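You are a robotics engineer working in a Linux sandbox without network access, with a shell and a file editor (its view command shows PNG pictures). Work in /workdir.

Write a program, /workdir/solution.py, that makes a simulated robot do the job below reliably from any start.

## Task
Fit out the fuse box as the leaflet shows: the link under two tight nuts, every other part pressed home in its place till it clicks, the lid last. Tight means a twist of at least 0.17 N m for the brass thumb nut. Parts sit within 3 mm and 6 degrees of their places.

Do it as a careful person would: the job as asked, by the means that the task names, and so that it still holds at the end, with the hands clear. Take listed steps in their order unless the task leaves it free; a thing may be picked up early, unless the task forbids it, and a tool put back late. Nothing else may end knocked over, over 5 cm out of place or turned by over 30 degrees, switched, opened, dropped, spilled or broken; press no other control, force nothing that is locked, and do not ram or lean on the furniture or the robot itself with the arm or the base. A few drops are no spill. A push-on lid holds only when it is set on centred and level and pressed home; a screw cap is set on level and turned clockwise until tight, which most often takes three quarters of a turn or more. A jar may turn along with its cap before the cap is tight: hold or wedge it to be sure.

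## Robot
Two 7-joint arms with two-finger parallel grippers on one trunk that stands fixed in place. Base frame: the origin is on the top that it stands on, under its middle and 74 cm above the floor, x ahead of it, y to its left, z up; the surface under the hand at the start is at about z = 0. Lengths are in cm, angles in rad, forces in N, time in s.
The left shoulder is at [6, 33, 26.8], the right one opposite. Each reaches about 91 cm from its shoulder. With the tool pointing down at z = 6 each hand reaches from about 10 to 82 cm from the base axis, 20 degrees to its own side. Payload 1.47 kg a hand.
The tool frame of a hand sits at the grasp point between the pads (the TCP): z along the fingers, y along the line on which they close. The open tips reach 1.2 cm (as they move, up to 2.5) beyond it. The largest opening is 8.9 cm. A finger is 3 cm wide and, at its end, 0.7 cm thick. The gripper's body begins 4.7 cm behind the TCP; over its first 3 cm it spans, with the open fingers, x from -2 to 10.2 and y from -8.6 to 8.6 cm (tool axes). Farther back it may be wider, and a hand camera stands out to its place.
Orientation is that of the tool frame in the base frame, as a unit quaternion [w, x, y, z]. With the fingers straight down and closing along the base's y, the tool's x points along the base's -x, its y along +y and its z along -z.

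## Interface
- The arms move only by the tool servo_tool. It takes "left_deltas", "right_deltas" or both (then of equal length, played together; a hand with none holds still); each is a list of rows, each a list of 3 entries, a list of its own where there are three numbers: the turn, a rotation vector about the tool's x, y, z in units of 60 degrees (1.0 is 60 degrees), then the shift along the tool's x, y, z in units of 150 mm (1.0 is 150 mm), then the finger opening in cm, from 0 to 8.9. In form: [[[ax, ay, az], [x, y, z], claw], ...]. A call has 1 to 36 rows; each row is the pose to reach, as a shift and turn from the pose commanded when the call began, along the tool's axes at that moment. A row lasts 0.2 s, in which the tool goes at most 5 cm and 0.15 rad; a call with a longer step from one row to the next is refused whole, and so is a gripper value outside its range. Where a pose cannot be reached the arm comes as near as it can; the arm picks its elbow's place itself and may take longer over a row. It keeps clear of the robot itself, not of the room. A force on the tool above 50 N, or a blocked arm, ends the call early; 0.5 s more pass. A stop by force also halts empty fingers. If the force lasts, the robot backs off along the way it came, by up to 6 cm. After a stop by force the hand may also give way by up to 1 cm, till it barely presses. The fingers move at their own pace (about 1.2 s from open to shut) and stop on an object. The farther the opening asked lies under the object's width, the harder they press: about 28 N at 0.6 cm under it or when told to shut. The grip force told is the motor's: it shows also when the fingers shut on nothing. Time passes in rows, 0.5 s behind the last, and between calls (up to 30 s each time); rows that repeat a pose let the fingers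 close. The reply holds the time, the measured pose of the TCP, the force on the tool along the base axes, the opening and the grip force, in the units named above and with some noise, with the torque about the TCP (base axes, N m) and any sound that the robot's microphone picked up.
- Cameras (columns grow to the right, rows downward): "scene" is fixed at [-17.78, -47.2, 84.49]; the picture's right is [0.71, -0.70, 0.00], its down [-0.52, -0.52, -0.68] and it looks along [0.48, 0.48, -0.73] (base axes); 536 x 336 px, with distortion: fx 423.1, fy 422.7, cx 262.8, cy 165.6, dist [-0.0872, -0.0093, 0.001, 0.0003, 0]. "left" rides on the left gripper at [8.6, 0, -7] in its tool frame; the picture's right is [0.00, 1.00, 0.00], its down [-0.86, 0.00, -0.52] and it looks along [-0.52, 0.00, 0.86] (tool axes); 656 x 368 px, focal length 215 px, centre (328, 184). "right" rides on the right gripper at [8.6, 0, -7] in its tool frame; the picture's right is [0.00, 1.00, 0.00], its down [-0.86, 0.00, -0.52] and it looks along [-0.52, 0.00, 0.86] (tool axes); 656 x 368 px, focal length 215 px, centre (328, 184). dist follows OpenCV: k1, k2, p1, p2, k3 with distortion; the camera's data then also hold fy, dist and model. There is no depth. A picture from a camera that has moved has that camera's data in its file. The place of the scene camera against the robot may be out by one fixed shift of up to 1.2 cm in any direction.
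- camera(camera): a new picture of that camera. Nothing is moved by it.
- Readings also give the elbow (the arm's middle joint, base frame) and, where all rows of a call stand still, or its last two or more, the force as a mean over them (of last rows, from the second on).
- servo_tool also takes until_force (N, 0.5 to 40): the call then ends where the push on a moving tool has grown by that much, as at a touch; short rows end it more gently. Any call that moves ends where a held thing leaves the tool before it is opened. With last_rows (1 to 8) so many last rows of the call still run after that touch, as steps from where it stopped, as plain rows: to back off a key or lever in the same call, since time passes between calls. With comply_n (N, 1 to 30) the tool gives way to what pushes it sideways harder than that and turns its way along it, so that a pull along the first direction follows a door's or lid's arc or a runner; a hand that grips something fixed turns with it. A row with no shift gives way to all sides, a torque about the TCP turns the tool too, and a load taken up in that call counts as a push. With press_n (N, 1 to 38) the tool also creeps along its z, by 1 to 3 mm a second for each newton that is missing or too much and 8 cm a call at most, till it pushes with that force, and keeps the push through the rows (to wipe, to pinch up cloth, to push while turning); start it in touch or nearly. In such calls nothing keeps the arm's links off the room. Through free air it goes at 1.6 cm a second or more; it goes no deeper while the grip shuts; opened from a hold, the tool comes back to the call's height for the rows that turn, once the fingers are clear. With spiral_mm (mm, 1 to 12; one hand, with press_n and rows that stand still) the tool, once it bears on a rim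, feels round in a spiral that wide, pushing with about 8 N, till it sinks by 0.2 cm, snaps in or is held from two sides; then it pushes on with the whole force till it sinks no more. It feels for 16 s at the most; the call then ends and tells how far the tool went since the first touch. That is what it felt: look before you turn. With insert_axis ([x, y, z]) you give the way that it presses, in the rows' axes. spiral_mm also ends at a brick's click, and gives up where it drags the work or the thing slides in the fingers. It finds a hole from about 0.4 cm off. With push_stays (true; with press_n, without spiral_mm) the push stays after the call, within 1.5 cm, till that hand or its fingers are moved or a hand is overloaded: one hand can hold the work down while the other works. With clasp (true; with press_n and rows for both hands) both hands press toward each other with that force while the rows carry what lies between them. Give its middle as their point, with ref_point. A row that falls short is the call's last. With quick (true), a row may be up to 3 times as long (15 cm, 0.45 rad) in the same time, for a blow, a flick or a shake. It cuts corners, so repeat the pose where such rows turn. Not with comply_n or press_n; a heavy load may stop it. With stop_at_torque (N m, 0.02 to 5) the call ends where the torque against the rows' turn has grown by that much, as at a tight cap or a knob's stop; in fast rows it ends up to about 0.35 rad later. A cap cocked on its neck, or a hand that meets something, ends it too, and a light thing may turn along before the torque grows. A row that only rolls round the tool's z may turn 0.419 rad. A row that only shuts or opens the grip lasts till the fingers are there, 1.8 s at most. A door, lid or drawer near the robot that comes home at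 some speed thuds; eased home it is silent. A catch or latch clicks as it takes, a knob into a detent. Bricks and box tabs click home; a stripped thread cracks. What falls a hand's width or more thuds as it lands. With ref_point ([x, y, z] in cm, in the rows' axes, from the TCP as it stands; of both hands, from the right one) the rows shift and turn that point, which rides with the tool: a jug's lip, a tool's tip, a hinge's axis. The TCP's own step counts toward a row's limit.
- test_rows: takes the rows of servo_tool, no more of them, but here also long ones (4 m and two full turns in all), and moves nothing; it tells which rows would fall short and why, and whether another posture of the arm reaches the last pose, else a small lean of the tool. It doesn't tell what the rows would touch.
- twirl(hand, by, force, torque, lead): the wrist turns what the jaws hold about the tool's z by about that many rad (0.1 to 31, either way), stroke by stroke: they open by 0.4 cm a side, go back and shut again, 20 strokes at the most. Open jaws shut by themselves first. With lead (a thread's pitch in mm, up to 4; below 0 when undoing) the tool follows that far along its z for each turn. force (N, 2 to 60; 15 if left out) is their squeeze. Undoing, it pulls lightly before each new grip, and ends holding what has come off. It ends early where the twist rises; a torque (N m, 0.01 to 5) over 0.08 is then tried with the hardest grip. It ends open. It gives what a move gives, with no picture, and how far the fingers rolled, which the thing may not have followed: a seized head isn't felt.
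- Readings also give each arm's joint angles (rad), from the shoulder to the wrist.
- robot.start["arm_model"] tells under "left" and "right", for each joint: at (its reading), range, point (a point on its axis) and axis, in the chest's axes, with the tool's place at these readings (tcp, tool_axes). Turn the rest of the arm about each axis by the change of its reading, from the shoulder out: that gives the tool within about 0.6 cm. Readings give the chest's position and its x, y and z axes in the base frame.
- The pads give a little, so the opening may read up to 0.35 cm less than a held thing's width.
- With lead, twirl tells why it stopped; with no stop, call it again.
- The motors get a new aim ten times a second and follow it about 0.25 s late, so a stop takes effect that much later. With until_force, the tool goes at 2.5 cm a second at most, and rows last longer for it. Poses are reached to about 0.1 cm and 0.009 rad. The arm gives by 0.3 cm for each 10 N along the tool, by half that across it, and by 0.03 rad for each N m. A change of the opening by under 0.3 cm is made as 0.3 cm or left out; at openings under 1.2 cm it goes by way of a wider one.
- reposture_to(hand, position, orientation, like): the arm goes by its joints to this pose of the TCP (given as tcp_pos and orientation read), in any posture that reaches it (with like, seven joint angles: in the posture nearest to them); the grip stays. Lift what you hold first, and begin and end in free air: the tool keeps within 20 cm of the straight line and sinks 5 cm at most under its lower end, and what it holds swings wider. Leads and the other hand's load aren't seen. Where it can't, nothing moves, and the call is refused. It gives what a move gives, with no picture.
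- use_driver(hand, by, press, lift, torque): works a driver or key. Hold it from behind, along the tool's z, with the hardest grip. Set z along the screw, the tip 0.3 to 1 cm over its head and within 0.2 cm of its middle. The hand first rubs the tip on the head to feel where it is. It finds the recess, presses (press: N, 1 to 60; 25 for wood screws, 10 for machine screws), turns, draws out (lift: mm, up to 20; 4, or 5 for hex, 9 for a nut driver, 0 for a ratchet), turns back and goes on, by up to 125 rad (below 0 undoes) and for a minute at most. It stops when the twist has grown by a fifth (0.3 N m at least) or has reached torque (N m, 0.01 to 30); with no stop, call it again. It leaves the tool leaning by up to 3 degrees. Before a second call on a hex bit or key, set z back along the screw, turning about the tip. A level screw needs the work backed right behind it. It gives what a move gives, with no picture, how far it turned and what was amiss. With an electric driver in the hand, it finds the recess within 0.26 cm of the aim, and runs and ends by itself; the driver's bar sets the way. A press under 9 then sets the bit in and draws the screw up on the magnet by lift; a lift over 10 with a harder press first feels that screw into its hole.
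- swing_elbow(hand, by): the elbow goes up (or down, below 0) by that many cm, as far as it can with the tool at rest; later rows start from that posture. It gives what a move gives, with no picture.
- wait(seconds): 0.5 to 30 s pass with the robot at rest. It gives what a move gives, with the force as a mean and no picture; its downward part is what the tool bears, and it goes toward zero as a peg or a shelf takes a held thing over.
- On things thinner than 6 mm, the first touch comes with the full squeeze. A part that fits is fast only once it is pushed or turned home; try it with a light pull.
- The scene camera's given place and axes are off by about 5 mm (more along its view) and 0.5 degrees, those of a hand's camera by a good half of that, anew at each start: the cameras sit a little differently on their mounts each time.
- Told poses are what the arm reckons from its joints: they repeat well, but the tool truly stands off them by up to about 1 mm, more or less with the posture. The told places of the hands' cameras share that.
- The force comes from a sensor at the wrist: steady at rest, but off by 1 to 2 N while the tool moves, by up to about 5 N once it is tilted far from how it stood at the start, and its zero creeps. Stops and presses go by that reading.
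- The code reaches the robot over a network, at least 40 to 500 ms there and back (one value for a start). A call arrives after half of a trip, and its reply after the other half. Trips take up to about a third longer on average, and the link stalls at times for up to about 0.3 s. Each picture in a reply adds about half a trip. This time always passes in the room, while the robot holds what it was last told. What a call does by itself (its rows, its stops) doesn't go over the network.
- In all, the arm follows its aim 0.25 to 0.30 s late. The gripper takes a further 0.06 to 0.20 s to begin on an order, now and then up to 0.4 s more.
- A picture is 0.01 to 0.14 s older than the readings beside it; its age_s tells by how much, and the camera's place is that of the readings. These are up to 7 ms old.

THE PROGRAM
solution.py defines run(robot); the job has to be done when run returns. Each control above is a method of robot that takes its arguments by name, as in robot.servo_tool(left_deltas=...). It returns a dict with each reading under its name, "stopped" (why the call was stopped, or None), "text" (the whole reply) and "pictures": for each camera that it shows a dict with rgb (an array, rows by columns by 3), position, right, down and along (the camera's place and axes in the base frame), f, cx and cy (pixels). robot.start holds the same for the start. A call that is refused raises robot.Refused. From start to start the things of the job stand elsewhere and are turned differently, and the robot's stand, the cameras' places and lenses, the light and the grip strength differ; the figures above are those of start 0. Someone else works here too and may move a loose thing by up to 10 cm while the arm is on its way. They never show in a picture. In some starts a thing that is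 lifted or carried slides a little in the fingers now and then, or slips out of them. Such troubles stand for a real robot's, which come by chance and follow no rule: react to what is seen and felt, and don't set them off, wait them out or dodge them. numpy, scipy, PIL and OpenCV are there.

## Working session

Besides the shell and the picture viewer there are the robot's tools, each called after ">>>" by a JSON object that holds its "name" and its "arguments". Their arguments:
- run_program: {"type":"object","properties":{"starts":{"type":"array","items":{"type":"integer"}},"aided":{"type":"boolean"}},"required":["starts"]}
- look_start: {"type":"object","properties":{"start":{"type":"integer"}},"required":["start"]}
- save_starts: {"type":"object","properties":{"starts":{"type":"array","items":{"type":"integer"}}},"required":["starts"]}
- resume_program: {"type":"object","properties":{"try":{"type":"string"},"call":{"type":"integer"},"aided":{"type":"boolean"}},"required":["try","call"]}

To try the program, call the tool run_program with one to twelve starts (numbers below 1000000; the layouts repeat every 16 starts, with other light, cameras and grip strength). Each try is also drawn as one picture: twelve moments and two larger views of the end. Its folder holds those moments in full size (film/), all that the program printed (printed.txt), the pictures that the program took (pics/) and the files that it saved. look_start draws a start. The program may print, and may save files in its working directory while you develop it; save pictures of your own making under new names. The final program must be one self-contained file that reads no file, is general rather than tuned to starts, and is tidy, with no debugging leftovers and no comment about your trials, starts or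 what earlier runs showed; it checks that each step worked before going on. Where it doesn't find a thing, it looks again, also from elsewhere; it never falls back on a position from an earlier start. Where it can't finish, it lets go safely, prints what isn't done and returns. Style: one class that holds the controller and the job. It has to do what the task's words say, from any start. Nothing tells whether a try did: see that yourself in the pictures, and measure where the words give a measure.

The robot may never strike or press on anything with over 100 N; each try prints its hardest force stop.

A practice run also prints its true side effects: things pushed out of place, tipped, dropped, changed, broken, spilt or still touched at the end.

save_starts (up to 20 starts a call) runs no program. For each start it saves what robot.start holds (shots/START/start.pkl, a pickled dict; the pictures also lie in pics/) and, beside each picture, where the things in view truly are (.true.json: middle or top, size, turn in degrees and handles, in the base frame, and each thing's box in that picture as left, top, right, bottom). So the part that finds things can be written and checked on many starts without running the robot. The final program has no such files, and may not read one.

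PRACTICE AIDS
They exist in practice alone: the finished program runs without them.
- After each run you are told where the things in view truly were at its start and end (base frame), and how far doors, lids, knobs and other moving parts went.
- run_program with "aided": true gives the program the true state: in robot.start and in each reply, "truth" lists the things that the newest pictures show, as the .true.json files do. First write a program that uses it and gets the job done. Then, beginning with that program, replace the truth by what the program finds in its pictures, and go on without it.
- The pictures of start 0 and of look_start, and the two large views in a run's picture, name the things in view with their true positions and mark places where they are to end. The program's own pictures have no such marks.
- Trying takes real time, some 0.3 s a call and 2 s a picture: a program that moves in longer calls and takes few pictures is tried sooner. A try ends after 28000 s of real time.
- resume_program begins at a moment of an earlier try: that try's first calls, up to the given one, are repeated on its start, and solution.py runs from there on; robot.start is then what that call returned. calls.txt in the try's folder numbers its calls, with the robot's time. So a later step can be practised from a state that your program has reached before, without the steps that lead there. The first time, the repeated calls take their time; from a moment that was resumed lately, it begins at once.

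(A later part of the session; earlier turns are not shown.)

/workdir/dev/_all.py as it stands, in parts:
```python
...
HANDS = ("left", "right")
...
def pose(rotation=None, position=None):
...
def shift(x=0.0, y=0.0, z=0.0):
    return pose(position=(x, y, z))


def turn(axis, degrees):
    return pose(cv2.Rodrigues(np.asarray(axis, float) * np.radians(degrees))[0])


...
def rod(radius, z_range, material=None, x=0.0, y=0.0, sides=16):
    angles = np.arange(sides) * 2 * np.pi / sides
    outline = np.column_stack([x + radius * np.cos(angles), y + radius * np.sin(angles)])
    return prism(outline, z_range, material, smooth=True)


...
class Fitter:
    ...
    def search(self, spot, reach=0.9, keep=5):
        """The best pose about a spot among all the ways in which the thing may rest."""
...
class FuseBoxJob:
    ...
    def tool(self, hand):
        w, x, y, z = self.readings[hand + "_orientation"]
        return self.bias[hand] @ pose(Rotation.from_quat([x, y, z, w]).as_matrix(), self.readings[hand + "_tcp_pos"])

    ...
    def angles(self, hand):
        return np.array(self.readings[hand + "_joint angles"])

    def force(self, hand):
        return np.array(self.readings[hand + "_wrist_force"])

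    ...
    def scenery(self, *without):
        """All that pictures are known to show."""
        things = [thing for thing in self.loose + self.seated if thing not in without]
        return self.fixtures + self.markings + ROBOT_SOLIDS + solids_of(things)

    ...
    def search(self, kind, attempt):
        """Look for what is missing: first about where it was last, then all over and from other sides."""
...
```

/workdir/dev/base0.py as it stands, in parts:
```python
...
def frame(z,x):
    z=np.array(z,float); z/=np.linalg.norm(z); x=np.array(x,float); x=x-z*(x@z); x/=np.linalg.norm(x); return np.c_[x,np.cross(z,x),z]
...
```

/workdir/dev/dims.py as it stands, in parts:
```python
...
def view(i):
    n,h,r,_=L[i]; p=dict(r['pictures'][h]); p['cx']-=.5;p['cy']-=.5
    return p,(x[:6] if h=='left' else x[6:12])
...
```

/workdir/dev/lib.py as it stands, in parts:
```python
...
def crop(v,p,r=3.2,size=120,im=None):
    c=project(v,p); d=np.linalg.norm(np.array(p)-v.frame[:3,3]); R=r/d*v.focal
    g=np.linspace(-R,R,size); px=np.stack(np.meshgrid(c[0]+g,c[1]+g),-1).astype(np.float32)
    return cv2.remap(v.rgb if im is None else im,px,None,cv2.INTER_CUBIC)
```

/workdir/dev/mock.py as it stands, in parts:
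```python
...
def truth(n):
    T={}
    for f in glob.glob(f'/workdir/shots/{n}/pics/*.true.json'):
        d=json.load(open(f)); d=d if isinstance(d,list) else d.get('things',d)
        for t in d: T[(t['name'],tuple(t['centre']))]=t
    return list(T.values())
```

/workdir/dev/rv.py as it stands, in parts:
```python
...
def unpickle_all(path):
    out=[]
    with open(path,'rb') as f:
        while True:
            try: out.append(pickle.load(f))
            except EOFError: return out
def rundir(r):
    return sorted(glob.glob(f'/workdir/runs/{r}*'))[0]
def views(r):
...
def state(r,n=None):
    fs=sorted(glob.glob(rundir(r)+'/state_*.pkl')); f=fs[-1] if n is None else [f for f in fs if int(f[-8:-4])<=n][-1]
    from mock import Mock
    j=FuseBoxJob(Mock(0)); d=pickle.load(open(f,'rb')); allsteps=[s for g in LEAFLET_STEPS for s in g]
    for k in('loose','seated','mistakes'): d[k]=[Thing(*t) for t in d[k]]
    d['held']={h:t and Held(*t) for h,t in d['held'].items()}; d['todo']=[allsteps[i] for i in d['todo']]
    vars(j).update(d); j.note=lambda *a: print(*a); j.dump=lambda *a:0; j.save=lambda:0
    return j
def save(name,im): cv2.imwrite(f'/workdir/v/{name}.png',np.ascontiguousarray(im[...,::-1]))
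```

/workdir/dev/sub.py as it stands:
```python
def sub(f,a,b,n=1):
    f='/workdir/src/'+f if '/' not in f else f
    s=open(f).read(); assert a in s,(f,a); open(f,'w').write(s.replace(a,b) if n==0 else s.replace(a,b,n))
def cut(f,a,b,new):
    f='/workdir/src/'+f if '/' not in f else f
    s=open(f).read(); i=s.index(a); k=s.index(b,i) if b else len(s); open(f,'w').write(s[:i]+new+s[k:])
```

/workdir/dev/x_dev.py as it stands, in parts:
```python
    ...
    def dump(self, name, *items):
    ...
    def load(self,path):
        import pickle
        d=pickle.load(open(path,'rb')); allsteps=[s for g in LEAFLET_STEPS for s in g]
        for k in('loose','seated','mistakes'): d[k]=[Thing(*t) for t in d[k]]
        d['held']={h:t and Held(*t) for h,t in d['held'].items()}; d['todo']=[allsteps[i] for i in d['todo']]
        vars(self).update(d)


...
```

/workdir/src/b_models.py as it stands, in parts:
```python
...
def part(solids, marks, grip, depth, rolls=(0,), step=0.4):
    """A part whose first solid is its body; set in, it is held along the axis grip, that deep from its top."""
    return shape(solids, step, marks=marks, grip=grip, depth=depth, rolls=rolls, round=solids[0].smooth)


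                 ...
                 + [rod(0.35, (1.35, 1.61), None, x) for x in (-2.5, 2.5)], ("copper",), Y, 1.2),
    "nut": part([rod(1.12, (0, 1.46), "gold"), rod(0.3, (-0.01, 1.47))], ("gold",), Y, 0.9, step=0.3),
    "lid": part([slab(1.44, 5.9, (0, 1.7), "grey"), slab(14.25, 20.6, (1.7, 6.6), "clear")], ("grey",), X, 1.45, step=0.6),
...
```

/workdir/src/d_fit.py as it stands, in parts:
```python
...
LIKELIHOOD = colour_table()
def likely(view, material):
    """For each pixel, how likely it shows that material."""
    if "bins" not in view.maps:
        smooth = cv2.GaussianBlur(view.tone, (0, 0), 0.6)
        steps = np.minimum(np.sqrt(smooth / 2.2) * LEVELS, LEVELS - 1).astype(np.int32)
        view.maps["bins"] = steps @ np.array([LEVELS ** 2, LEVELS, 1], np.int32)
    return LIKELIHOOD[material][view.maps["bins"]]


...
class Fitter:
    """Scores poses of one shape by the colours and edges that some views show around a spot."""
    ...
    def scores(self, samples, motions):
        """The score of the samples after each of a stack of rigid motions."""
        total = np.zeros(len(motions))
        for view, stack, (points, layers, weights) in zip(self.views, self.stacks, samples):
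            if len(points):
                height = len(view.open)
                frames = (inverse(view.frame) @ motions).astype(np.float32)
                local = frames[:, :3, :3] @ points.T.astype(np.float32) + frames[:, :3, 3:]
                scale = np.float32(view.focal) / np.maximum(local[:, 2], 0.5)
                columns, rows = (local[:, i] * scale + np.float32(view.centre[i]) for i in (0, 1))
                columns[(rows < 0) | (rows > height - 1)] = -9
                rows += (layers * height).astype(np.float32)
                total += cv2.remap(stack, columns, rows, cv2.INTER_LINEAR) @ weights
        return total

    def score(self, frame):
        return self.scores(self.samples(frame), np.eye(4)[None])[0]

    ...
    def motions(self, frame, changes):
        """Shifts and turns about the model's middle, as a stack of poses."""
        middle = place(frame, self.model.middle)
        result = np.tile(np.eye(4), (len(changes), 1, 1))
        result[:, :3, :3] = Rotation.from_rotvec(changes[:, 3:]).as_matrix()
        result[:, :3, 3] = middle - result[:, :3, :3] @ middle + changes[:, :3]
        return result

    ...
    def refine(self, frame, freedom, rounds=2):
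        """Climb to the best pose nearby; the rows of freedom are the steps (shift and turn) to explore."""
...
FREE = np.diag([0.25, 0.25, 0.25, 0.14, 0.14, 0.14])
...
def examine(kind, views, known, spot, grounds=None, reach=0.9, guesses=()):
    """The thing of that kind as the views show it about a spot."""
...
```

```bash
cd /workdir; for s in 41 44 33 34; do echo "== $s"; W=130 ./lg 027 $s | grep -v "stroke \|firm \|^fingers\|^strokes\|review\|REFUSED\|lower 3" | awk '{k=$3 $4 $5 $6 $7 $8; c[k]++; if($3!="SETBACK"||c[k]<4) print}' | tail -n +4 | head -34; done
```

```text
== 41
[71 t165] lower 4 -0.04 [0.1 0.3 0.7] None stopped in row 13
[80 t192] grasp nut left move 7.80 3.42 [16.8 19.91 3.01] [-0.19 0.36 -0.91]
[85 t208] aside nut [18. -8.04 0.4 ] 0 False
[98 t244] grasp nut right set 0.50 3.44 [18.02 -7.89 3.07] [ 0. 0. -1.]
[110 t267] held nut 28.64 24.67 [0.17 0.92] [0.02 0.07 0.04] [-0. -0.48 0. ] ('err', [0.04, 0.03, 0.02], 0)
[112 t272] lower 4 0.54 [-0.4 0.3 0.6] None stopped in row 10
[115 t333] twirl [34.62 -0.96 8.52] 8.88 ose is now the measured one
[243 t762] SETBACK the nut doesn't get tight
[381 t1193] top 25 0.01
[390 t1212] grasp nut left move 9.49 3.44 [18.68 29.31 3.02] [ 0. 0.59 -0.81]
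[395 t1230] aside nut [18. -8.04 0.4 ] 135 False
[408 t1254] SETBACK the nut isn't where it was seen
[420 t1282] grasp nut right set 0.51 3.44 [18.17 -8.04 3.07] [-0. -0. -1.]
[431 t1309] held nut 35.53 22.93 [0.25 0.77] [-0.88 0.06 0.79] [-0. -8.35 0. ] ('err', [-0.84, 0.09, 0.81], 0)
[433 t1314] lower 4 0.28 [ 0.4 -0.6 0.7] None stopped in row 11
[436 t1317] STOPPED twirl the grip shut on nothing
[436 t1337] twirl [30.41 0.47 8.67] 0.00 s rolled: 1.745
stopped: the grip shut on nothing
[445 t1357] SETBACK the nut isn't on its stud
[462 t1387] grasp nut right move 6.35 3.42 [ 27.35 -11.17 4.35] [-0. -0. -1.]
[467 t1397] aside nut [18. -8.04 0.4 ] 0 True
[467 t1397] SETBACK there is no clear way for the right arm
[467 t1397] aside nut [18. -8.04 0.4 ] 0 True
[467 t1397] SETBACK there is no clear way for the right arm
[467 t1397] aside nut [18. -8.04 0.4 ] 0 True
[467 t1397] SETBACK there is no clear way for the right arm
[467 t1397] aside nut [18. -8.04 0.4 ] 0 True
[467 t1397] aside nut [18. -8.04 0.4 ] 0 True
[467 t1397] aside nut [18. -8.04 0.4 ] 0 True
[467 t1397] aside nut [18. -8.04 0.4 ] 0 True
[467 t1397] aside nut [18. -8.04 0.4 ] 0 True
[467 t1397] aside nut [18. -8.04 0.4 ] 0 True
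[467 t1397] aside nut [18. -8.04 0.4 ] 0 True
[467 t1397] aside nut [18. -8.04 0.4 ] 0 True
== 44
[70 t152] lower 4 1.30 [ 0.1 -0.3 0.2] None stopped in row 6 
[75 t175] spiral -0.03 None
[87 t198] grasp nut left set 0.17 3.44 [33.07 38.65 3.07] [-0. 0. -1.]
[97 t218] held nut 19.86 15.88 [0.17 0.9 ] [-0.38 0.05 0.11] [ -0. -11.74 0. ] ('err', [-0.24, -0.02, 0.13], 0)
[99 t222] lower 4 1.25 [-0.1 0. 0.5] None stopped in row 7 
[104 t227] STOPPED servo_tool stopped in row 2 (left hand): it sank and bears again, or is held from two sides
[104 t232] spiral 0.49 stopped in row 2 (left hand): it sank and bears again, or is held from two sides
[108 t297] twirl [35.43 5.66 8.78] 3.35 .0, 0.0], [0.0, 0.0, 1.0]]
[255 t755] SETBACK the nut doesn't get tight
[353 t1047] top 14 0.06
[360 t1061] grasp nut left set 1.45 3.44 [26.09 47.22 3.07] [-0. -0. -1.]
[370 t1080] held nut 27.13 19.50 [0.21 0.75] [-0.93 0.07 0.76] [ 0. -8.37 -0. ] ('err', [-0.86, 0.08, 0.78], 0)
[372 t1085] lower 4 0.34 [0.2 0.6 0.8] None stopped in row 11
[375 t1087] STOPPED twirl the grip shut on nothing
[375 t1108] twirl [30.34 5.5 8.66] 0.00 s rolled: 3.491
stopped: the grip shut on nothing
[382 t1122] SETBACK the nut isn't on its stud
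[399 t1159] grasp nut left move 8.08 3.42 [13.56 7.48 2.75] [-0.01 -0.06 -1. ]
[404 t1168] STOPPED servo_tool stopped in row 6 (left hand): the held thing left the tool
[404 t1169] SETBACK the nut has left the left hand
[418 t1209] grasp nut left move 8.47 3.44 [ 7.57 21.2 3.02] [-0.19 0.55 -0.81]
[423 t1226] aside nut [20. 4.97 0.4 ] 45 False
[434 t1241] grasp nut left set 0.55 3.44 [19.98 4.89 3.07] [ 0. 0. -1.]
[444 t1263] held nut 30.52 19.93 [0.22 0.77] [-0.88 0.03 0.68] [ 0. -8.49 0. ] ('err', [-0.83, -0.01, 0.73], 1)
[446 t1268] lower 4 0.39 [0.4 0.8 0.5] None stopped in row 11
[449 t1270] STOPPED twirl the grip shut on nothing
[449 t1291] twirl [30.48 5.51 8.66] 0.00 s rolled: 3.491
stopped: the grip shut on nothing
[456 t1305] SETBACK the nut isn't on its stud
[491 t1382] grasp nut left move 11.27 2.68 [11.05 22.64 3.02] [-0.58 0.12 -0.81]
[496 t1394] aside nut [20. 4.97 0.4 ] 180 True
[497 t1396] SETBACK there is no clear way for the left arm
[497 t1396] aside nut [20. 4.97 0.4 ] 180 True
[497 t1396] SETBACK there is no clear way for the left arm
== 33
[76 t200] lower 4 0.02 [ 0.1 -0.4 0.6] None stopped in row 13
[86 t241] grasp nut left move 8.00 3.44 [19.67 40.9 3.01] [-0.28 -0.3 -0.91]
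[91 t257] aside nut [34. 27.98 0.4 ] 0 False
[104 t288] grasp nut left set 0.19 3.44 [34. 28.06 3.07] [ 0. 0. -1.]
[112 t307] held nut 23.37 18.36 [0.22 1. ] [-0.66 0.06 0.61] [-0. -7.38 -0. ] ('err', [-0.71, 0.02, 0.63], 0)
[114 t311] lower 4 0.64 [ 0.1 -0.2 1.3] None stopped in row 10
[117 t314] STOPPED twirl the jaws are shut, and hold nothing
[117 t317] twirl [25.39 0.66 8.92] 0.00 0.0
stopped: the jaws are shut, and hold nothing
[123 t329] SETBACK the nut isn't on its stud
[139 t367] grasp nut right move 7.36 3.44 [30.4 -0.15 6.89] [-0. 0. -1.]
[144 t379] aside nut [36. 27.98 0.4 ] 270 True
[164 t436] grasp nut left set 0.20 3.44 [35.63 27.07 3.07] [-0. 0. -1.]
[172 t452] held nut 21.14 16.55 [0.21 1. ] [-0.84 0.07 0.83] [ 0. -6.52 0. ] ('err', [-0.92, 0.06, 0.84], 0)
[174 t457] lower 4 0.05 [ 1. -0.1 1. ] None None
[177 t459] STOPPED twirl the jaws are shut, and hold nothing
[177 t462] twirl [25.4 0.63 8.91] 0.00 0.0
stopped: the jaws are shut, and hold nothing
[181 t468] SETBACK the left hand didn't get to its place: stopped in row 8 (left hand): the force on the tool changed by as much a
[186 t476] SETBACK the left hand didn't get to its place: stopped in row 8 (left hand): the force on the tool changed by as much a
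[191 t484] SETBACK the left hand didn't get to its place: stopped in row 7 (left hand): the force on the tool changed by as much a
[203 t504] SETBACK the nut isn't on its stud
[221 t548] grasp nut right move 7.95 3.42 [28.22 -0.9 6.9 ] [ 0. 0. -1.]
[226 t562] aside nut [34. 27.98 0.4 ] 0 False
[239 t596] grasp nut left set 0.19 3.44 [34.01 28.03 3.07] [-0. 0. -1.]
[247 t614] held nut 21.50 17.28 [0.21 1. ] [-0.74 0.11 0.72] [-0. -8.62 -0. ] ('err', [-0.81, 0.08, 0.76], 0)
[249 t619] lower 4 0.22 [ 3.2 -0.4 0.7] None stopped in row 11
[252 t622] STOPPED twirl the jaws are shut, and hold nothing
[252 t625] twirl [25.36 0.6 8.93] 0.00 0.0
stopped: the jaws are shut, and hold nothing
[258 t637] SETBACK the nut isn't on its stud
[273 t683] grasp nut right set 1.53 3.44 [ 29.32 -17.76 3.07] [ 0. 0. -1.]
[281 t701] held nut 27.68 11.70 [0.28 0.99] [-0.91 0.05 0.68] [ 0. -8.77 0. ] ('err', [-0.73, 0.05, 0.76], 1)
[283 t706] lower 4 0.56 [0.8 0.3 0.2] None stopped in row 11
== 34
[70 t176] lower 4 -0.04 [ 0.2 -0.2 0.1] None stopped in row 13
[80 t200] grasp nut left set 0.46 3.44 [24.77 56.38 3.07] [-0. 0. -1.]
[91 t223] held nut 20.67 16.74 [0.17 0.91] [-0.31 0.03 0.15] [ -0. -11.48 -0. ] ('err', [-0.35, 0.11, 0.19], 0)
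[93 t227] lower 4 1.18 [0. 0.3 0.1] None stopped in row 7 
[98 t233] STOPPED servo_tool stopped in row 2 (left hand): it sank and bears again, or is held from two sides
[98 t239] spiral 0.32 stopped in row 2 (left hand): it sank and bears again, or is held from two sides
[102 t294] twirl [35.37 5.62 8.74] 3.41 .0, 0.0], [0.0, 0.0, 1.0]]
[273 t858] top 43 -0.01
[283 t877] grasp nut right set 1.13 3.44 [29.82 28.88 3.07] [ 0. 0. -1.]
[291 t892] held nut 34.31 19.69 [0.3 0.97] [-0.9 0.02 0.85] [ 0. -7.28 -0. ] ('err', [-0.89, 0.03, 0.8], 0)
[293 t900] lower 4 0.22 [0.4 0. 1.7] None stopped in row 11
[296 t903] STOPPED twirl the grip shut on nothing
[296 t924] twirl [30.43 5.62 8.69] 0.00 s rolled: 1.745
stopped: the grip shut on nothing
[303 t938] SETBACK the nut isn't on its stud
[320 t976] grasp nut right set 0.60 3.44 [29.95 -3.01 4.48] [ 0.03 -0. -1. ]
[328 t993] held nut 26.52 14.07 [0.22 0.94] [-0.59 -0.01 0.51] [ -0. -12.53 -0. ] ('err', [-0.63, -0.06, 0.95], 178)
[330 t1003] lower 4 0.40 [-0.4 0.3 1.1] None stopped in row 11
[333 t1005] STOPPED twirl the grip shut on nothing
[333 t1025] twirl [30.29 5.65 8.62] 0.00 s rolled: 1.745
stopped: the grip shut on nothing
[340 t1040] SETBACK the nut isn't on its stud
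[349 t1057] drag nut [33.16 -1.02 0.67] right [ 5.8 -1.55 0. ] [ 0. 0. -1.]
[356 t1080] dragged [ 5.78 -1.51 -0.22] [-0.3 0.2 0.8] None
[373 t1111] grasp nut right move 10.27 3.44 [34.46 0.42 3.42] [ 0. -0. -1.]
[378 t1122] aside nut [14. -5. 0.4] 45 False
[391 t1156] grasp nut right set 0.57 3.44 [14. -4.95 3.07] [ 0. 0. -1.]
[399 t1173] held nut 32.56 22.15 [0.3 0.95] [-0.88 0.03 0.74] [-0. -9.67 0. ] ('err', [-0.88, 0.0, 0.83], 0)
[401 t1184] lower 4 0.26 [0.3 0.2 0.9] None stopped in row 11
[404 t1186] STOPPED twirl the grip shut on nothing
[404 t1206] twirl [30.37 5.65 8.65] 0.00 s rolled: 1.745
stopped: the grip shut on nothing
[411 t1220] SETBACK the nut isn't on its stud
[429 t1256] grasp nut right move 8.78 3.44 [25.39 -0.3 3.55] [-0. 0. -1.]
```

```bash
cd /workdir; cat > ./cl <<'EOF'
#!/usr/bin/env bash
# ./cl RUN START a b : calls in detail
cd /workdir; ./py dev/cl.py "$@"
EOF
chmod +x cl; cat > dev/cl.py <<'EOF'
from rv import *
import re
np.set_printoptions(precision=2,suppress=True,linewidth=220)
r=f'{sys.argv[1]}_start{sys.argv[2]}'; a,b=int(sys.argv[3]),int(sys.argv[4])
cs=unpickle_all(rundir(r)+'/calls.pkl'); j=state(r)
for n,name,k,rd,aim,bias in cs:
    if a<=n<=b and name!='camera':
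        h=k.get('hand') or [h for h in HANDS if h+'_deltas' in k][0]; j.readings=rd; j.bias=bias; T=j.tool(h)
        m=re.search(r'\(row [^\n]*',rd['text'])
        print(n,name[:5],h[0],len(k.get(h+'_deltas',[])),*[f'{x}={y}' for x,y in k.items() if x in('until_force','press_n','stop_at_torque','spiral_mm')],T[:3,3],T[:3,2],'q',j.angles(h) if len(sys.argv)>5 else '','op',rd[h+'_gripper_width'],'F',j.force(h),rd.get('heard') or '',(rd['stopped'] or '')[:int(os.environ.get('S',30))],m.group(0)[:110] if m else '')
EOF
sed -i 's/^import re$/import re,os/' dev/cl.py; S=400 ./cl 027 41 113 118 q; python3 - <<'EOF'
import pickle
f=open('/workdir/runs/027_start41/calls.pkl','rb')
while True:
    c=pickle.load(f)
    if c[0]==115: print(c[3]['text'][:300],'...',c[3]['text'][-300:]); break
EOF
W=130 ./lg 027 43 | head -16
```

```text
113 servo r 2 [35.45  0.6   8.61] [ 0.01  0.   -1.  ] q [ 0.76  0.14  0.09  2.32 -0.03  0.67  0.87] op 2.99 F [-0.7  0.2  0.2]   
114 servo r 1 [35.48  0.6   8.97] [-0.   -0.01 -1.  ] q [ 0.76  0.14  0.09  2.3  -0.03  0.7   0.88] op 2.99 F [-0.5  0.2 -0.2]   
115 twirl r 0 [34.62 -0.96  8.52] [ 0.03  0.08 -1.  ] q [ 2.25  0.43 -1.41  2.41  0.72  0.71  2.89] op 8.88 F [-0.1 -0.4 -0.1]  the force on the tool changed by as much as was asked; the commanded pose is now the measured one 
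116 servo r 1 [34.54 -0.92 11.09] [ 0.03  0.06 -1.  ] q [ 2.37  0.49 -1.56  2.38  0.72  0.82  2.91] op 3.15 F [-0.4 -0.2  0.3]   
117 servo r 3 [34.44 -0.71 19.14] [ 0.04  0.03 -1.  ] q [ 2.49  0.7  -1.83  2.24  0.75  1.17  2.87] op 3.13 F [-0.6 -0.1  0.3]   
118 repos r 0 [ 23.96 -66.01  30.02] [ 0.  0. -1.] q [-1.1  -0.35  0.02  2.18  0.01  1.31 -0.39] op 3.15 F [-0.5  0.1  0.1]   
time: 332.7
left_tcp_pos: [28.78, 4.48, 14.26]
left_orientation: [0.301, 0.153, 0.94, -0.054]
left_wrist_force: [-0.5, 0.3, -0.3]
left_moment: [-0.04, -0.07, -0.02]
left_gripper_width: 3.63
left_gripper_force: 0.1
left_joint angles: [1.004, -0.435, -0.056, 2.869, -1.148, 0.4, -1.501]
left_elbow: [2. ...  2.409, 0.719, 0.707, 2.892]
right_elbow: [1.89, -19.7, 53.07]
chest position: [0.01, 0.0, 26.8]
chest axes: [[1.0, 0.0, 0.0], [0.0, 1.0, 0.0], [0.0, 0.0, 1.0]]
stopped: the force on the tool changed by as much as was asked; the commanded pose is now the measured one
fingers rolled: 1.937
strokes: 3
[51 t104] survey [35.09 -2. 0.05] missing []
[57 t148] review link link 0.26 0.27 [26.14 15.96 0.81] [ 0. -0. -1.]
[57 t148] grasp link left set 0.65 2.90 [26.14 15.96 2.91] [ 0. 0. -1.]
[66 t167] held link 45.80 34.31 [0.19 0.81] [ 0.18 -0.02 -0.02] [ 0. -0.9 -0. ] ('err', [0.13, 0.0, 0.02], 0)
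[68 t174] lower 4 0.01 [-0.4 0.5 0.9] None stopped in row 14
[78 t209] review nut nut 0.26 0.29 [19.56 37.28 0.74] [-0. 0. -1.]
[78 t209] grasp nut left move 8.52 3.42 [19.48 37.28 3.01] [-0.41 0.01 -0.91]
[82 t222] SETBACK the nut isn't between the pads of the left hand
[89 t253] review nut nut 0.21 0.21 [ 8.97 23.96 0.74] [-0. 0. -1.]
[89 t253] grasp nut left move 8.97 3.44 [ 9.22 23.62 3.02] [-0.35 0.47 -0.81]
[94 t269] aside nut [16. -2. 0.4] 90 False
[101 t290] SETBACK the left hand didn't get to its place: None
[104 t303] SETBACK the left hand didn't get to its place: None
[107 t316] SETBACK the left hand didn't get to its place: None
[110 t329] SETBACK the left hand didn't get to its place: None
[113 t342] SETBACK the left hand didn't get to its place: None
```

```bash
cd /workdir; ./cl 027 43 96 104 q; grep REFUSED runs/027_start43/log.txt | head -5 | cut -c1-150; W=130 ./lg 027 36 | grep -v "stroke \|firm \|^fingers\|^strokes\|review\|lower 3" | cut -c1-110| head -70
```

```text
96 repos l 0 [15.99 -2.51  9.91] [ 0.    0.59 -0.81] q [ 1.3   0.35  0.07  2.   -0.14  1.42 -0.12] op 2.27 F [-0.1  1.4 -1.1]   
97 servo l 3 [16.03 -2.46  4.15] [ 0.    0.59 -0.81] q [ 1.33  0.46  0.04  2.02 -0.14  1.28 -0.11] op 2.27 F [ 0.   1.5 -0.3]   
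98 servo l 5 until_force=4 [16.   -2.48  3.02] [-0.    0.59 -0.81] q [ 1.33  0.48  0.04  2.02 -0.14  1.26 -0.11] op 2.27 F [0.1 0.4 0.6]   
99 servo l 2 [15.99 -2.36  2.88] [-0.    0.59 -0.81] q [ 1.33  0.48  0.04  2.03 -0.14  1.25 -0.11] op 3.49 F [ 0.   1.2 -0.6]   
100 servo l 4 [15.96 -4.87  6.36] [-0.    0.59 -0.81] q [ 1.33  0.47  0.05  1.92 -0.13  1.38 -0.11] op 3.49 F [ 0.5  1.3 -0.4]   (row 4: the arm would meet the other arm; short by 1.7 cm and 0.0 rad)
101 servo l 3 [15.97 -4.88  6.45] [-0.    0.59 -0.81] q [ 1.33  0.47  0.05  1.92 -0.13  1.38 -0.11] op 3.49 F [ 0.   1.5 -0.3]   (row 1: the arm would meet the other arm; short by 2.6 cm and 0.0 rad)
102 servo l 2 [15.97 -4.88  6.44] [-0.    0.59 -0.81] q [ 1.33  0.47  0.05  1.92 -0.13  1.38 -0.11] op 3.49 F [ 0.2  1.6 -0.2]   
103 servo l 5 [15.97 -4.88  6.44] [-0.    0.59 -0.81] q [ 1.33  0.47  0.05  1.92 -0.13  1.38 -0.11] op 3.49 F [ 0.2  1.8 -0.4]   (row 1: the arm would meet the other arm; short by 1.2 cm and 0.0 rad)
104 servo l 3 [15.97 -4.88  6.44] [-0.    0.59 -0.81] q [ 1.33  0.47  0.05  1.92 -0.13  1.38 -0.11] op 3.49 F [ 0.2  1.7 -0.4]   (row 1: the arm would meet the other arm; short by 2.7 cm and 0.0 rad)
[53 t89] survey [ 35.01 -17.06 0.01] missing []
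[53 t89] drag link [14.06 -0.78 -0.46] right [1.5 0. 0. ] [ 0. 0. -1.]
[60 t136] dragged [ 0.26 0.02 -0.16] [-0.9 -1.8 4.4] stopped in row 3 (right hand): the force on the tool chan
[75 t177] grasp link left set 1.61 2.90 [12.85 8.67 2.91] [-0. 0. -1.]
[85 t192] held link 38.82 32.53 [0.17 0.73] [-0.08 -0.05 0.08] [-0. -0.65 -0. ] ('err', [-0.03, -0.0, 0.05], 0
[87 t197] lower 4 -0.03 [0.3 0. 0.7] None stopped in row 14
[99 t222] grasp nut right set 0.55 3.44 [45.72 -1.85 3.07] [ 0. -0. -1.]
[105 t233] STOPPED reposture_to stopped (right hand): the held thing left the tool
[105 t235] SETBACK the nut has left the right hand
[119 t262] grasp nut left set 4.79 3.44 [ 17.82 -17.77 3.07] [ 0. 0. -1.]
[126 t273] STOPPED reposture_to stopped (left hand): the held thing left the tool
[126 t274] SETBACK the nut has left the left hand
[144 t319] grasp nut left set 1.27 3.44 [ 21.47 -19.78 3.07] [ 0. -0. -1.]
[154 t335] held nut 20.22 15.62 [0.21 0.89] [-0.15 -0.06 0.19] [-0. -1.32 -0. ] ('err', [-0.09, 0.05, 0.21], 1
[156 t339] lower 4 1.01 [-0.3 0.1 0.2] None stopped in row 9 
[161 t344] STOPPED servo_tool stopped in row 2 (left hand): it sank and bears again, or is held from two sides
[161 t347] spiral 0.44 stopped in row 2 (left hand): it sank and bears again, or is held from two sides
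[165 t401] twirl [ 35.39 -24.56 8.74] 3.40 .0, 0.0], [0.0, 0.0, 1.0]]
[324 t895] SETBACK the nut doesn't get tight
[428 t1206] top 13 0.01
[438 t1221] grasp nut right move 6.48 3.44 [49.15 -3.63 2.75] [-0. 0. -1.]
[443 t1230] aside nut [22. 2.94 0.4 ] 180 True
[463 t1270] grasp nut left set 0.56 3.44 [25.02 6.49 2.75] [-0.07 0.05 -1. ]
[471 t1285] held nut 25.24 10.67 [0.18 0.93] [-0.81 -0.03 0.83] [ 0. -13.42 -0. ] ('err', [-0.91, 0.01, 1.18],
[473 t1291] lower 4 0.17 [ 0.4 -0.5 1.1] None None
[476 t1293] STOPPED twirl the grip shut on nothing
[476 t1315] twirl [ 30.46 -24.39 8.65] 0.00 s rolled: 4.363
stopped: the grip shut on nothing
[483 t1328] SETBACK the nut isn't on its stud
[497 t1356] grasp nut right set 7.79 3.44 [ 15.6 -26.16 3.11] [-0.36 0.02 -0.93]
[507 t1378] held nut 30.09 15.26 [0.21 0.74] [-0.81 0.12 0.94] [ 0. -8.34 0. ] ('err', [-0.95, 0.08, 0.94], 1)
[509 t1382] lower 4 0.20 [-0.4 -0.7 0.8] None stopped in row 11
[512 t1385] STOPPED twirl the grip shut on nothing
[512 t1406] twirl [ 30.46 -24.45 8.66] 0.00 s rolled: 3.142
stopped: the grip shut on nothing
[519 t1419] SETBACK the nut isn't on its stud
[537 t1460] grasp nut left move 10.65 2.68 [ 18.31 -25.29 3.15] [-0.3 -0.28 -0.91]
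[542 t1471] aside nut [22. 2.94 0.4 ] 180 True
[562 t1510] grasp nut left set 0.57 3.44 [21.68 5.61 3.07] [ 0. 0. -1.]
[570 t1525] held nut 32.84 17.37 [0.3 0.96] [-1.05 -0.06 0.98] [-0. -8.5 -0. ] ('err', [-1.05, 0.02, 0.97], 0)
[572 t1531] lower 4 0.08 [ 0.2 -0.8 0.1] None None
[575 t1533] STOPPED twirl the grip shut on nothing
[575 t1555] twirl [ 30.48 -24.48 8.72] 0.00 s rolled: 4.363
stopped: the grip shut on nothing
[582 t1567] SETBACK the nut isn't on its stud
[598 t1595] grasp nut right move 7.60 3.42 [ 29.77 -18.74 7.02] [-0.11 -0.03 -0.99]
[603 t1606] aside nut [22. 2.94 0.4 ] 0 False
[615 t1630] grasp nut left set 0.62 3.44 [22.07 2.9 3.07] [-0. 0. -1.]
[623 t1647] held nut 22.73 15.54 [0.18 0.9 ] [-0.6 -0.1 0.8] [ 0. 16.05 -0. ] ('err', [-0.56, -0.04, 0.75], 18
[625 t1652] lower 4 0.95 [-0.2 -0.2 0.5] None stopped in row 8 
[628 t1655] STOPPED twirl the grip shut on nothing
[628 t1676] twirl [ 30.38 -24.58 8.66] 0.00 s rolled: 4.363
stopped: the grip shut on nothing
[635 t1689] SETBACK the nut isn't on its stud
[653 t1723] SETBACK the nut isn't where it was seen
[687 t1802] SETBACK the nut isn't where it was seen
[724 t1873] SETBACK the nut isn't where it was seen
[758 t1947] SETBACK the nut isn't where it was seen
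[791 t2015] SETBACK the nut isn't where it was seen
[826 t2101] SETBACK the nut isn't where it was seen
[864 t2170] grasp nut left move 8.03 3.43 [ 14.91 -17.18 3.01] [-0.38 0.15 -0.91]
[869 t2180] aside nut [22. 2.94 0.4 ] 0 True
[888 t2224] grasp nut left set 0.62 3.44 [22.6 2.9 2.72] [ 0.04 0.03 -1. ]
[896 t2239] held nut 25.21 12.52 [0.17 0.95] [-0.71 -0.05 0.68] [ 0. -9.81 0. ] ('err', [-0.73, 0.08, 1.02], 1
[898 t2245] lower 4 0.36 [ 0. -0.7 0.3] None stopped in row 11
[901 t2247] STOPPED twirl the grip shut on nothing
[901 t2268] twirl [ 30.44 -24.4 8.66] 0.00 s rolled: 4.363
stopped: the grip shut on nothing
[908 t2281] SETBACK the nut isn't on its stud
[924 t2310] grasp nut right move 7.22 3.42 [ 29.59 -19.49 7.1 ] [-0.1 -0.02 -1. ]
```

```bash
cd /workdir; W=130 ./lg 027 36 635 869 | grep  "review" | cut -c1-110; W=130 ./lg 027 36 925 2000 | grep -v "stroke \|firm \|^fingers\|^strokes\|lower 3\|^stopped" | cut -c1-110| tail -22; W=130 ./lg 027 41 395 420
```

```text
[653 t1723] review nut nut 0.12 0.06 [ 14.53 -16.97 0.92] [ 0.06 -0.96 -0.26]
[687 t1802] review nut nut 0.11 0.14 [ 14.72 -17.12 1.12] [-0.11 -0.99 -0. ]
[724 t1873] review nut nut 0.11 0.15 [ 14.59 -17.06 1.12] [0.04 1. 0. ]
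[758 t1947] review nut nut 0.11 0.13 [ 14.72 -17.09 1.12] [0.09 1. 0. ]
[791 t2015] review nut nut 0.12 0.14 [ 14.65 -17.06 1.12] [0.09 1. 0. ]
[826 t2101] review nut nut 0.12 0.12 [ 14.72 -17.11 1.12] [0.12 0.99 0. ]
[864 t2170] review nut nut 0.13 0.16 [ 14.63 -17.07 1.12] [ 0.08 1. -0. ]
[1007 t2506] grasp nut right move 9.94 3.42 [ 8.46 -22.47 3.02] [-0.51 -0.3 -0.81]
[1010 t2518] SETBACK the right hand didn't get to its place: stopped in row 7 (right hand): the force on the t
[1017 t2534] review nut nut 0.20 0.23 [ 7.87 -22.84 0.74] [ 0. -0. -1.]
[1017 t2534] grasp nut right move 10.25 3.42 [ 8.22 -22.61 3.02] [-0.49 -0.33 -0.81]
[1020 t2544] SETBACK the right hand didn't get to its place: stopped in row 7 (right hand): the force on the t
[1027 t2560] review nut nut 0.18 0.18 [ 7.84 -22.81 0.74] [-0. 0. -1.]
[1027 t2560] grasp nut right move 10.88 3.42 [ 7.88 -22.71 3.02] [-0.22 -0.54 -0.81]
[1032 t2576] aside nut [22. 2.94 0.4 ] 180 False
[1044 t2596] review nut nut 0.22 0.20 [22.62 2.83 0.74] [ 0. 0. -1.]
[1044 t2596] grasp nut left set 0.62 3.44 [22.62 2.83 3.07] [-0. -0. -1.]
[1052 t2611] held nut 34.37 15.43 [0.31 0.95] [-0.78 -0.06 0.77] [ 0. -9.48 0. ] ('err', [-0.89, 0.01, 0.77], 
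[1054 t2617] lower 4 0.50 [ 0.5 -0.5 0.4] None stopped in row 11
[1057 t2619] STOPPED twirl the grip shut on nothing
[1057 t2641] twirl [ 30.32 -24.47 8.73] 0.00 s rolled: 4.363
[1064 t2653] SETBACK the nut isn't on its stud
[1076 t2676] review nut nut 0.25 0.25 [ 11.05 -27.3 1.13] [0.01 1. 0.03]
[1076 t2676] SETBACK the right hand can't grip the nut
[1083 t2692] review red fuse red fuse 0.27 0.31 [ 8.9 -24.96 0.43] [ 0. 1. -0.]
[1085 t2696] SETBACK the right hand didn't get to its place: None
[1087 t2705] SETBACK the right hand didn't get to its place: None
[1090 t2716] review red fuse red fuse 0.26 0.26 [ 8.88 -25. 0.43] [-0. 1. 0.]
[1090 t2716] SETBACK the right hand can't grip the red fuse
[395 t1230] aside nut [18. -8.04 0.4 ] 135 False
[408 t1254] review nut nut 0.16 0.07 [18.17 -8.02 0.74] [ 0. -0. -1.]
[408 t1254] SETBACK the nut isn't where it was seen
[420 t1282] review nut nut 0.15 0.22 [18.17 -8.04 0.74] [ 0. 0. -1.]
[420 t1282] grasp nut right set 0.51 3.44 [18.17 -8.04 3.07] [-0. -0. -1.]
```

```bash
cd /workdir; cat > /tmp/v1.py <<'EOF'
from rv import *
from mock import truth
print([t for t in truth(0) if 'nut' in t['name']][:1])
ims=[]
for r,ns in (('027_start36',(686,687,757,758,862,863,1075,1076,153,1043)),('027_start41',(407,408,109,97)),('027_start44',(96,398,399,86))):
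    for v in views(r):
        if v.n in ns:
            ts=[t for t in v.truth if 'nut' in t['name']]
            if not ts: continue
            t=min(ts,key=lambda t:np.linalg.norm(np.array(t['centre'])-v.frame[:3,3]))
            ims.append(crop(v,t['centre'],2.2,200))
while len(ims)%6: ims.append(ims[0]*0)
save('m',np.vstack([np.hstack(ims[i:i+6]) for i in range(0,len(ims),6)]))
EOF
./py /tmp/v1.py
```

```text
[{'name': 'brass thumb nut', 'centre': [29.8, 21.4, 0.8], 'size': [2.3, 2.2, 1.5], 'yaw': -161.0, 'tilt': 0, 'foot_top_z': [0.0, 1.5], 'box': [365, 0, 385, 15]}]
```

View /workdir/v/m.png

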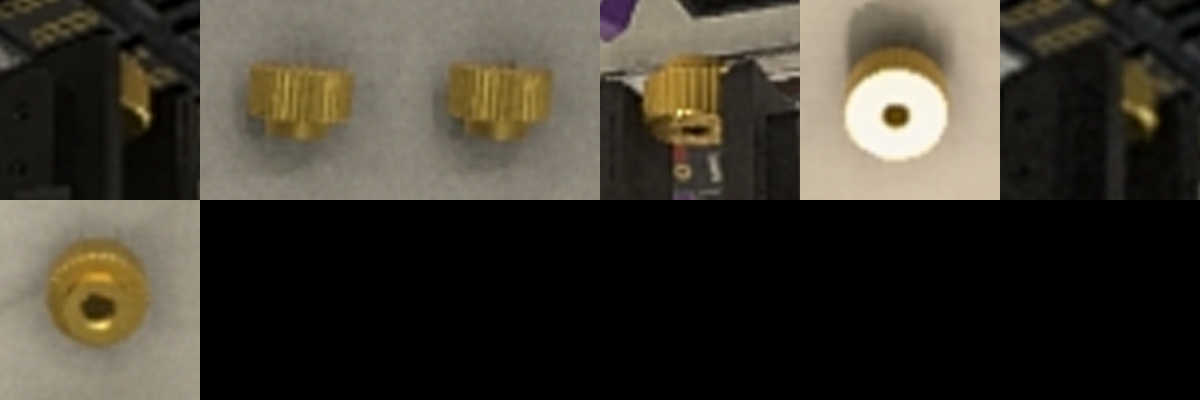

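```bash
cd /workdir; cat > dev/reviews.py <<'EOF'
from rv import *
import re
def reviews(r,kind=None):
    """(n, kind, merit, middle, up, views) of each review in a run"""
    V=views(r); out=[]
    for l in open(rundir(r)+'/log.txt'):
        m=re.match(r'\[(\d+) t\d+\] review (.*) (-?\d\.\d\d) (-?\d\.\d\d) \[(.*)\] \[(.*)\]',l)
        if m:
            w=m[2].split(); k=' '.join(w[len(w)//2:]) if w[:len(w)//2]==w[len(w)//2:] else m[2]
            if kind and k!=kind: continue
            n=int(m[1]); p=np.array(m[5].split(),float)
            vs=[v for v in V if n-8<=v.n<=n and np.linalg.norm(v.frame[:3,3]-p)<26][-2:]
            out.append(SimpleNamespace(n=n,kind=k,merit=float(m[3]),latest=float(m[4]),middle=p,up=np.array(m[6].split(),float),views=vs,run=r))
    return out
EOF
cat > /tmp/v2.py <<'EOF'
from reviews import *
R=[x for r in sorted(glob.glob('runs/027*')) for x in reviews(r[5:],'nut')]
pickle.dump([(x.run,x.n,x.merit,x.middle,x.up,[{k:a for k,a in vars(v).items() if k not in('tone','open','maps')} for v in x.views]) for x in R if len(x.views)==2][::1],open('/tmp/nuts.pkl','wb'))
print(len(R))
sel=[x for x in R if abs(x.up[2])<0.5][::2][:8]+[x for x in R if abs(x.up[2])>0.5 and x.merit<0.2][::2][:8]
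ims=[crop(v,x.middle,2.0,150) for x in sel for v in x.views]
while len(ims)%8: ims.append(ims[0]*0)
save('m',np.vstack([np.hstack(ims[i:i+8]) for i in range(0,len(ims),8)]))
EOF
./py /tmp/v2.py
```

```text
76
```

View /workdir/v/m.png

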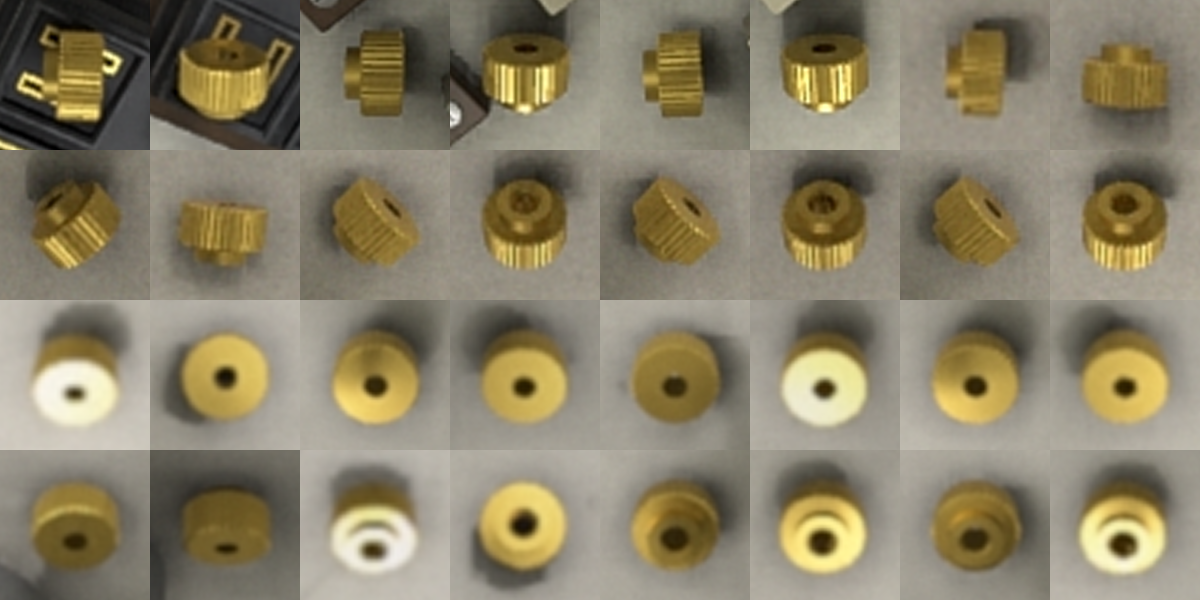

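```bash
cd /workdir; cat > /tmp/e3.py <<'EOF'
from sub import *
sub('b_models.py','part([rod(1.12, (0, 1.46), "gold"), rod(0.3, (-0.01, 1.47))], ("gold",), Y, 0.9, step=0.3)',
 'part([rod(1.12, (0, 1.12), "gold"), rod(0.66, (1.11, 1.5), "gold"), rod(0.3, (-0.01, 1.51))],\n                ("gold",), Y, 0.9, step=0.25)')
sub('d_fit.py','''    return LIKELIHOOD[material][view.maps["bins"]]
''','''        view.maps["glare"] = np.float32(0.3) * (view.rgb.max(2) > 243)
    result = LIKELIHOOD[material][view.maps["bins"]]
    return np.maximum(result, view.maps["glare"]) if material in ("gold", "copper") else result
''')
sub('d_fit.py','''                total += cv2.remap(stack, columns, rows, cv2.INTER_LINEAR) @ weights
''','''                sunk = np.maximum(-0.1 - motions[:, 2, :3] @ points.T - motions[:, 2, 3:], 0)
                total += (cv2.remap(stack, columns, rows, cv2.INTER_LINEAR) - 4 * sunk) @ weights
''')
sub('d_fit.py','"""The score of the samples after each of a stack of rigid motions."""','"""The score of the samples after each of a stack of rigid motions; those under the table count against it."""')
EOF
./py /tmp/e3.py; cat > /tmp/v3.py <<'EOF'
from rv import *
np.set_printoptions(precision=2,suppress=True,linewidth=200)
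D=pickle.load(open('/tmp/nuts.pkl','rb')); ims=[]; st={}; seen=[]
for run,n,merit,mid,up,vs in D:
    if any(r==run and np.linalg.norm(m-mid)<0.15 and abs(k-n)<80 for r,m,k in seen): continue
    seen.append((run,mid,n))
    j=st.setdefault(run,state(run)); j.loose=[]
    V=[fat(d) for d in vs]
    for v in V: v.tone=v.rgb/v.white
    t=examine('nut',V,j.scenery(),mid)
    F=Fitter(t.shape,V,j.scenery(),mid); other=t.pose@shift(z=1.5)@turn(X,180)
    so=max(F.refine(other@shift(z=dz),FREE*0.3)[0] for dz in (0,-0.2)); 
    im=np.hstack([crop(v,t.middle,2.0,100) for v in V]).copy()
    cv2.putText(im,f'{t.pose[2,2]:+.1f} {t.merit:.2f}({merit:.2f}) {F.score(t.pose)-so:.0f}',(2,12),0,0.45,(255,0,0),1); ims.append(im)
while len(ims)%8: ims.append(ims[0]*0)
save('m',np.vstack([np.hstack(ims[i:i+8]) for i in range(0,len(ims),8)]))
EOF
time ./py /tmp/v3.py
```

```text
real	0m27.783s
user	0m26.850s
sys	0m0.348s
```

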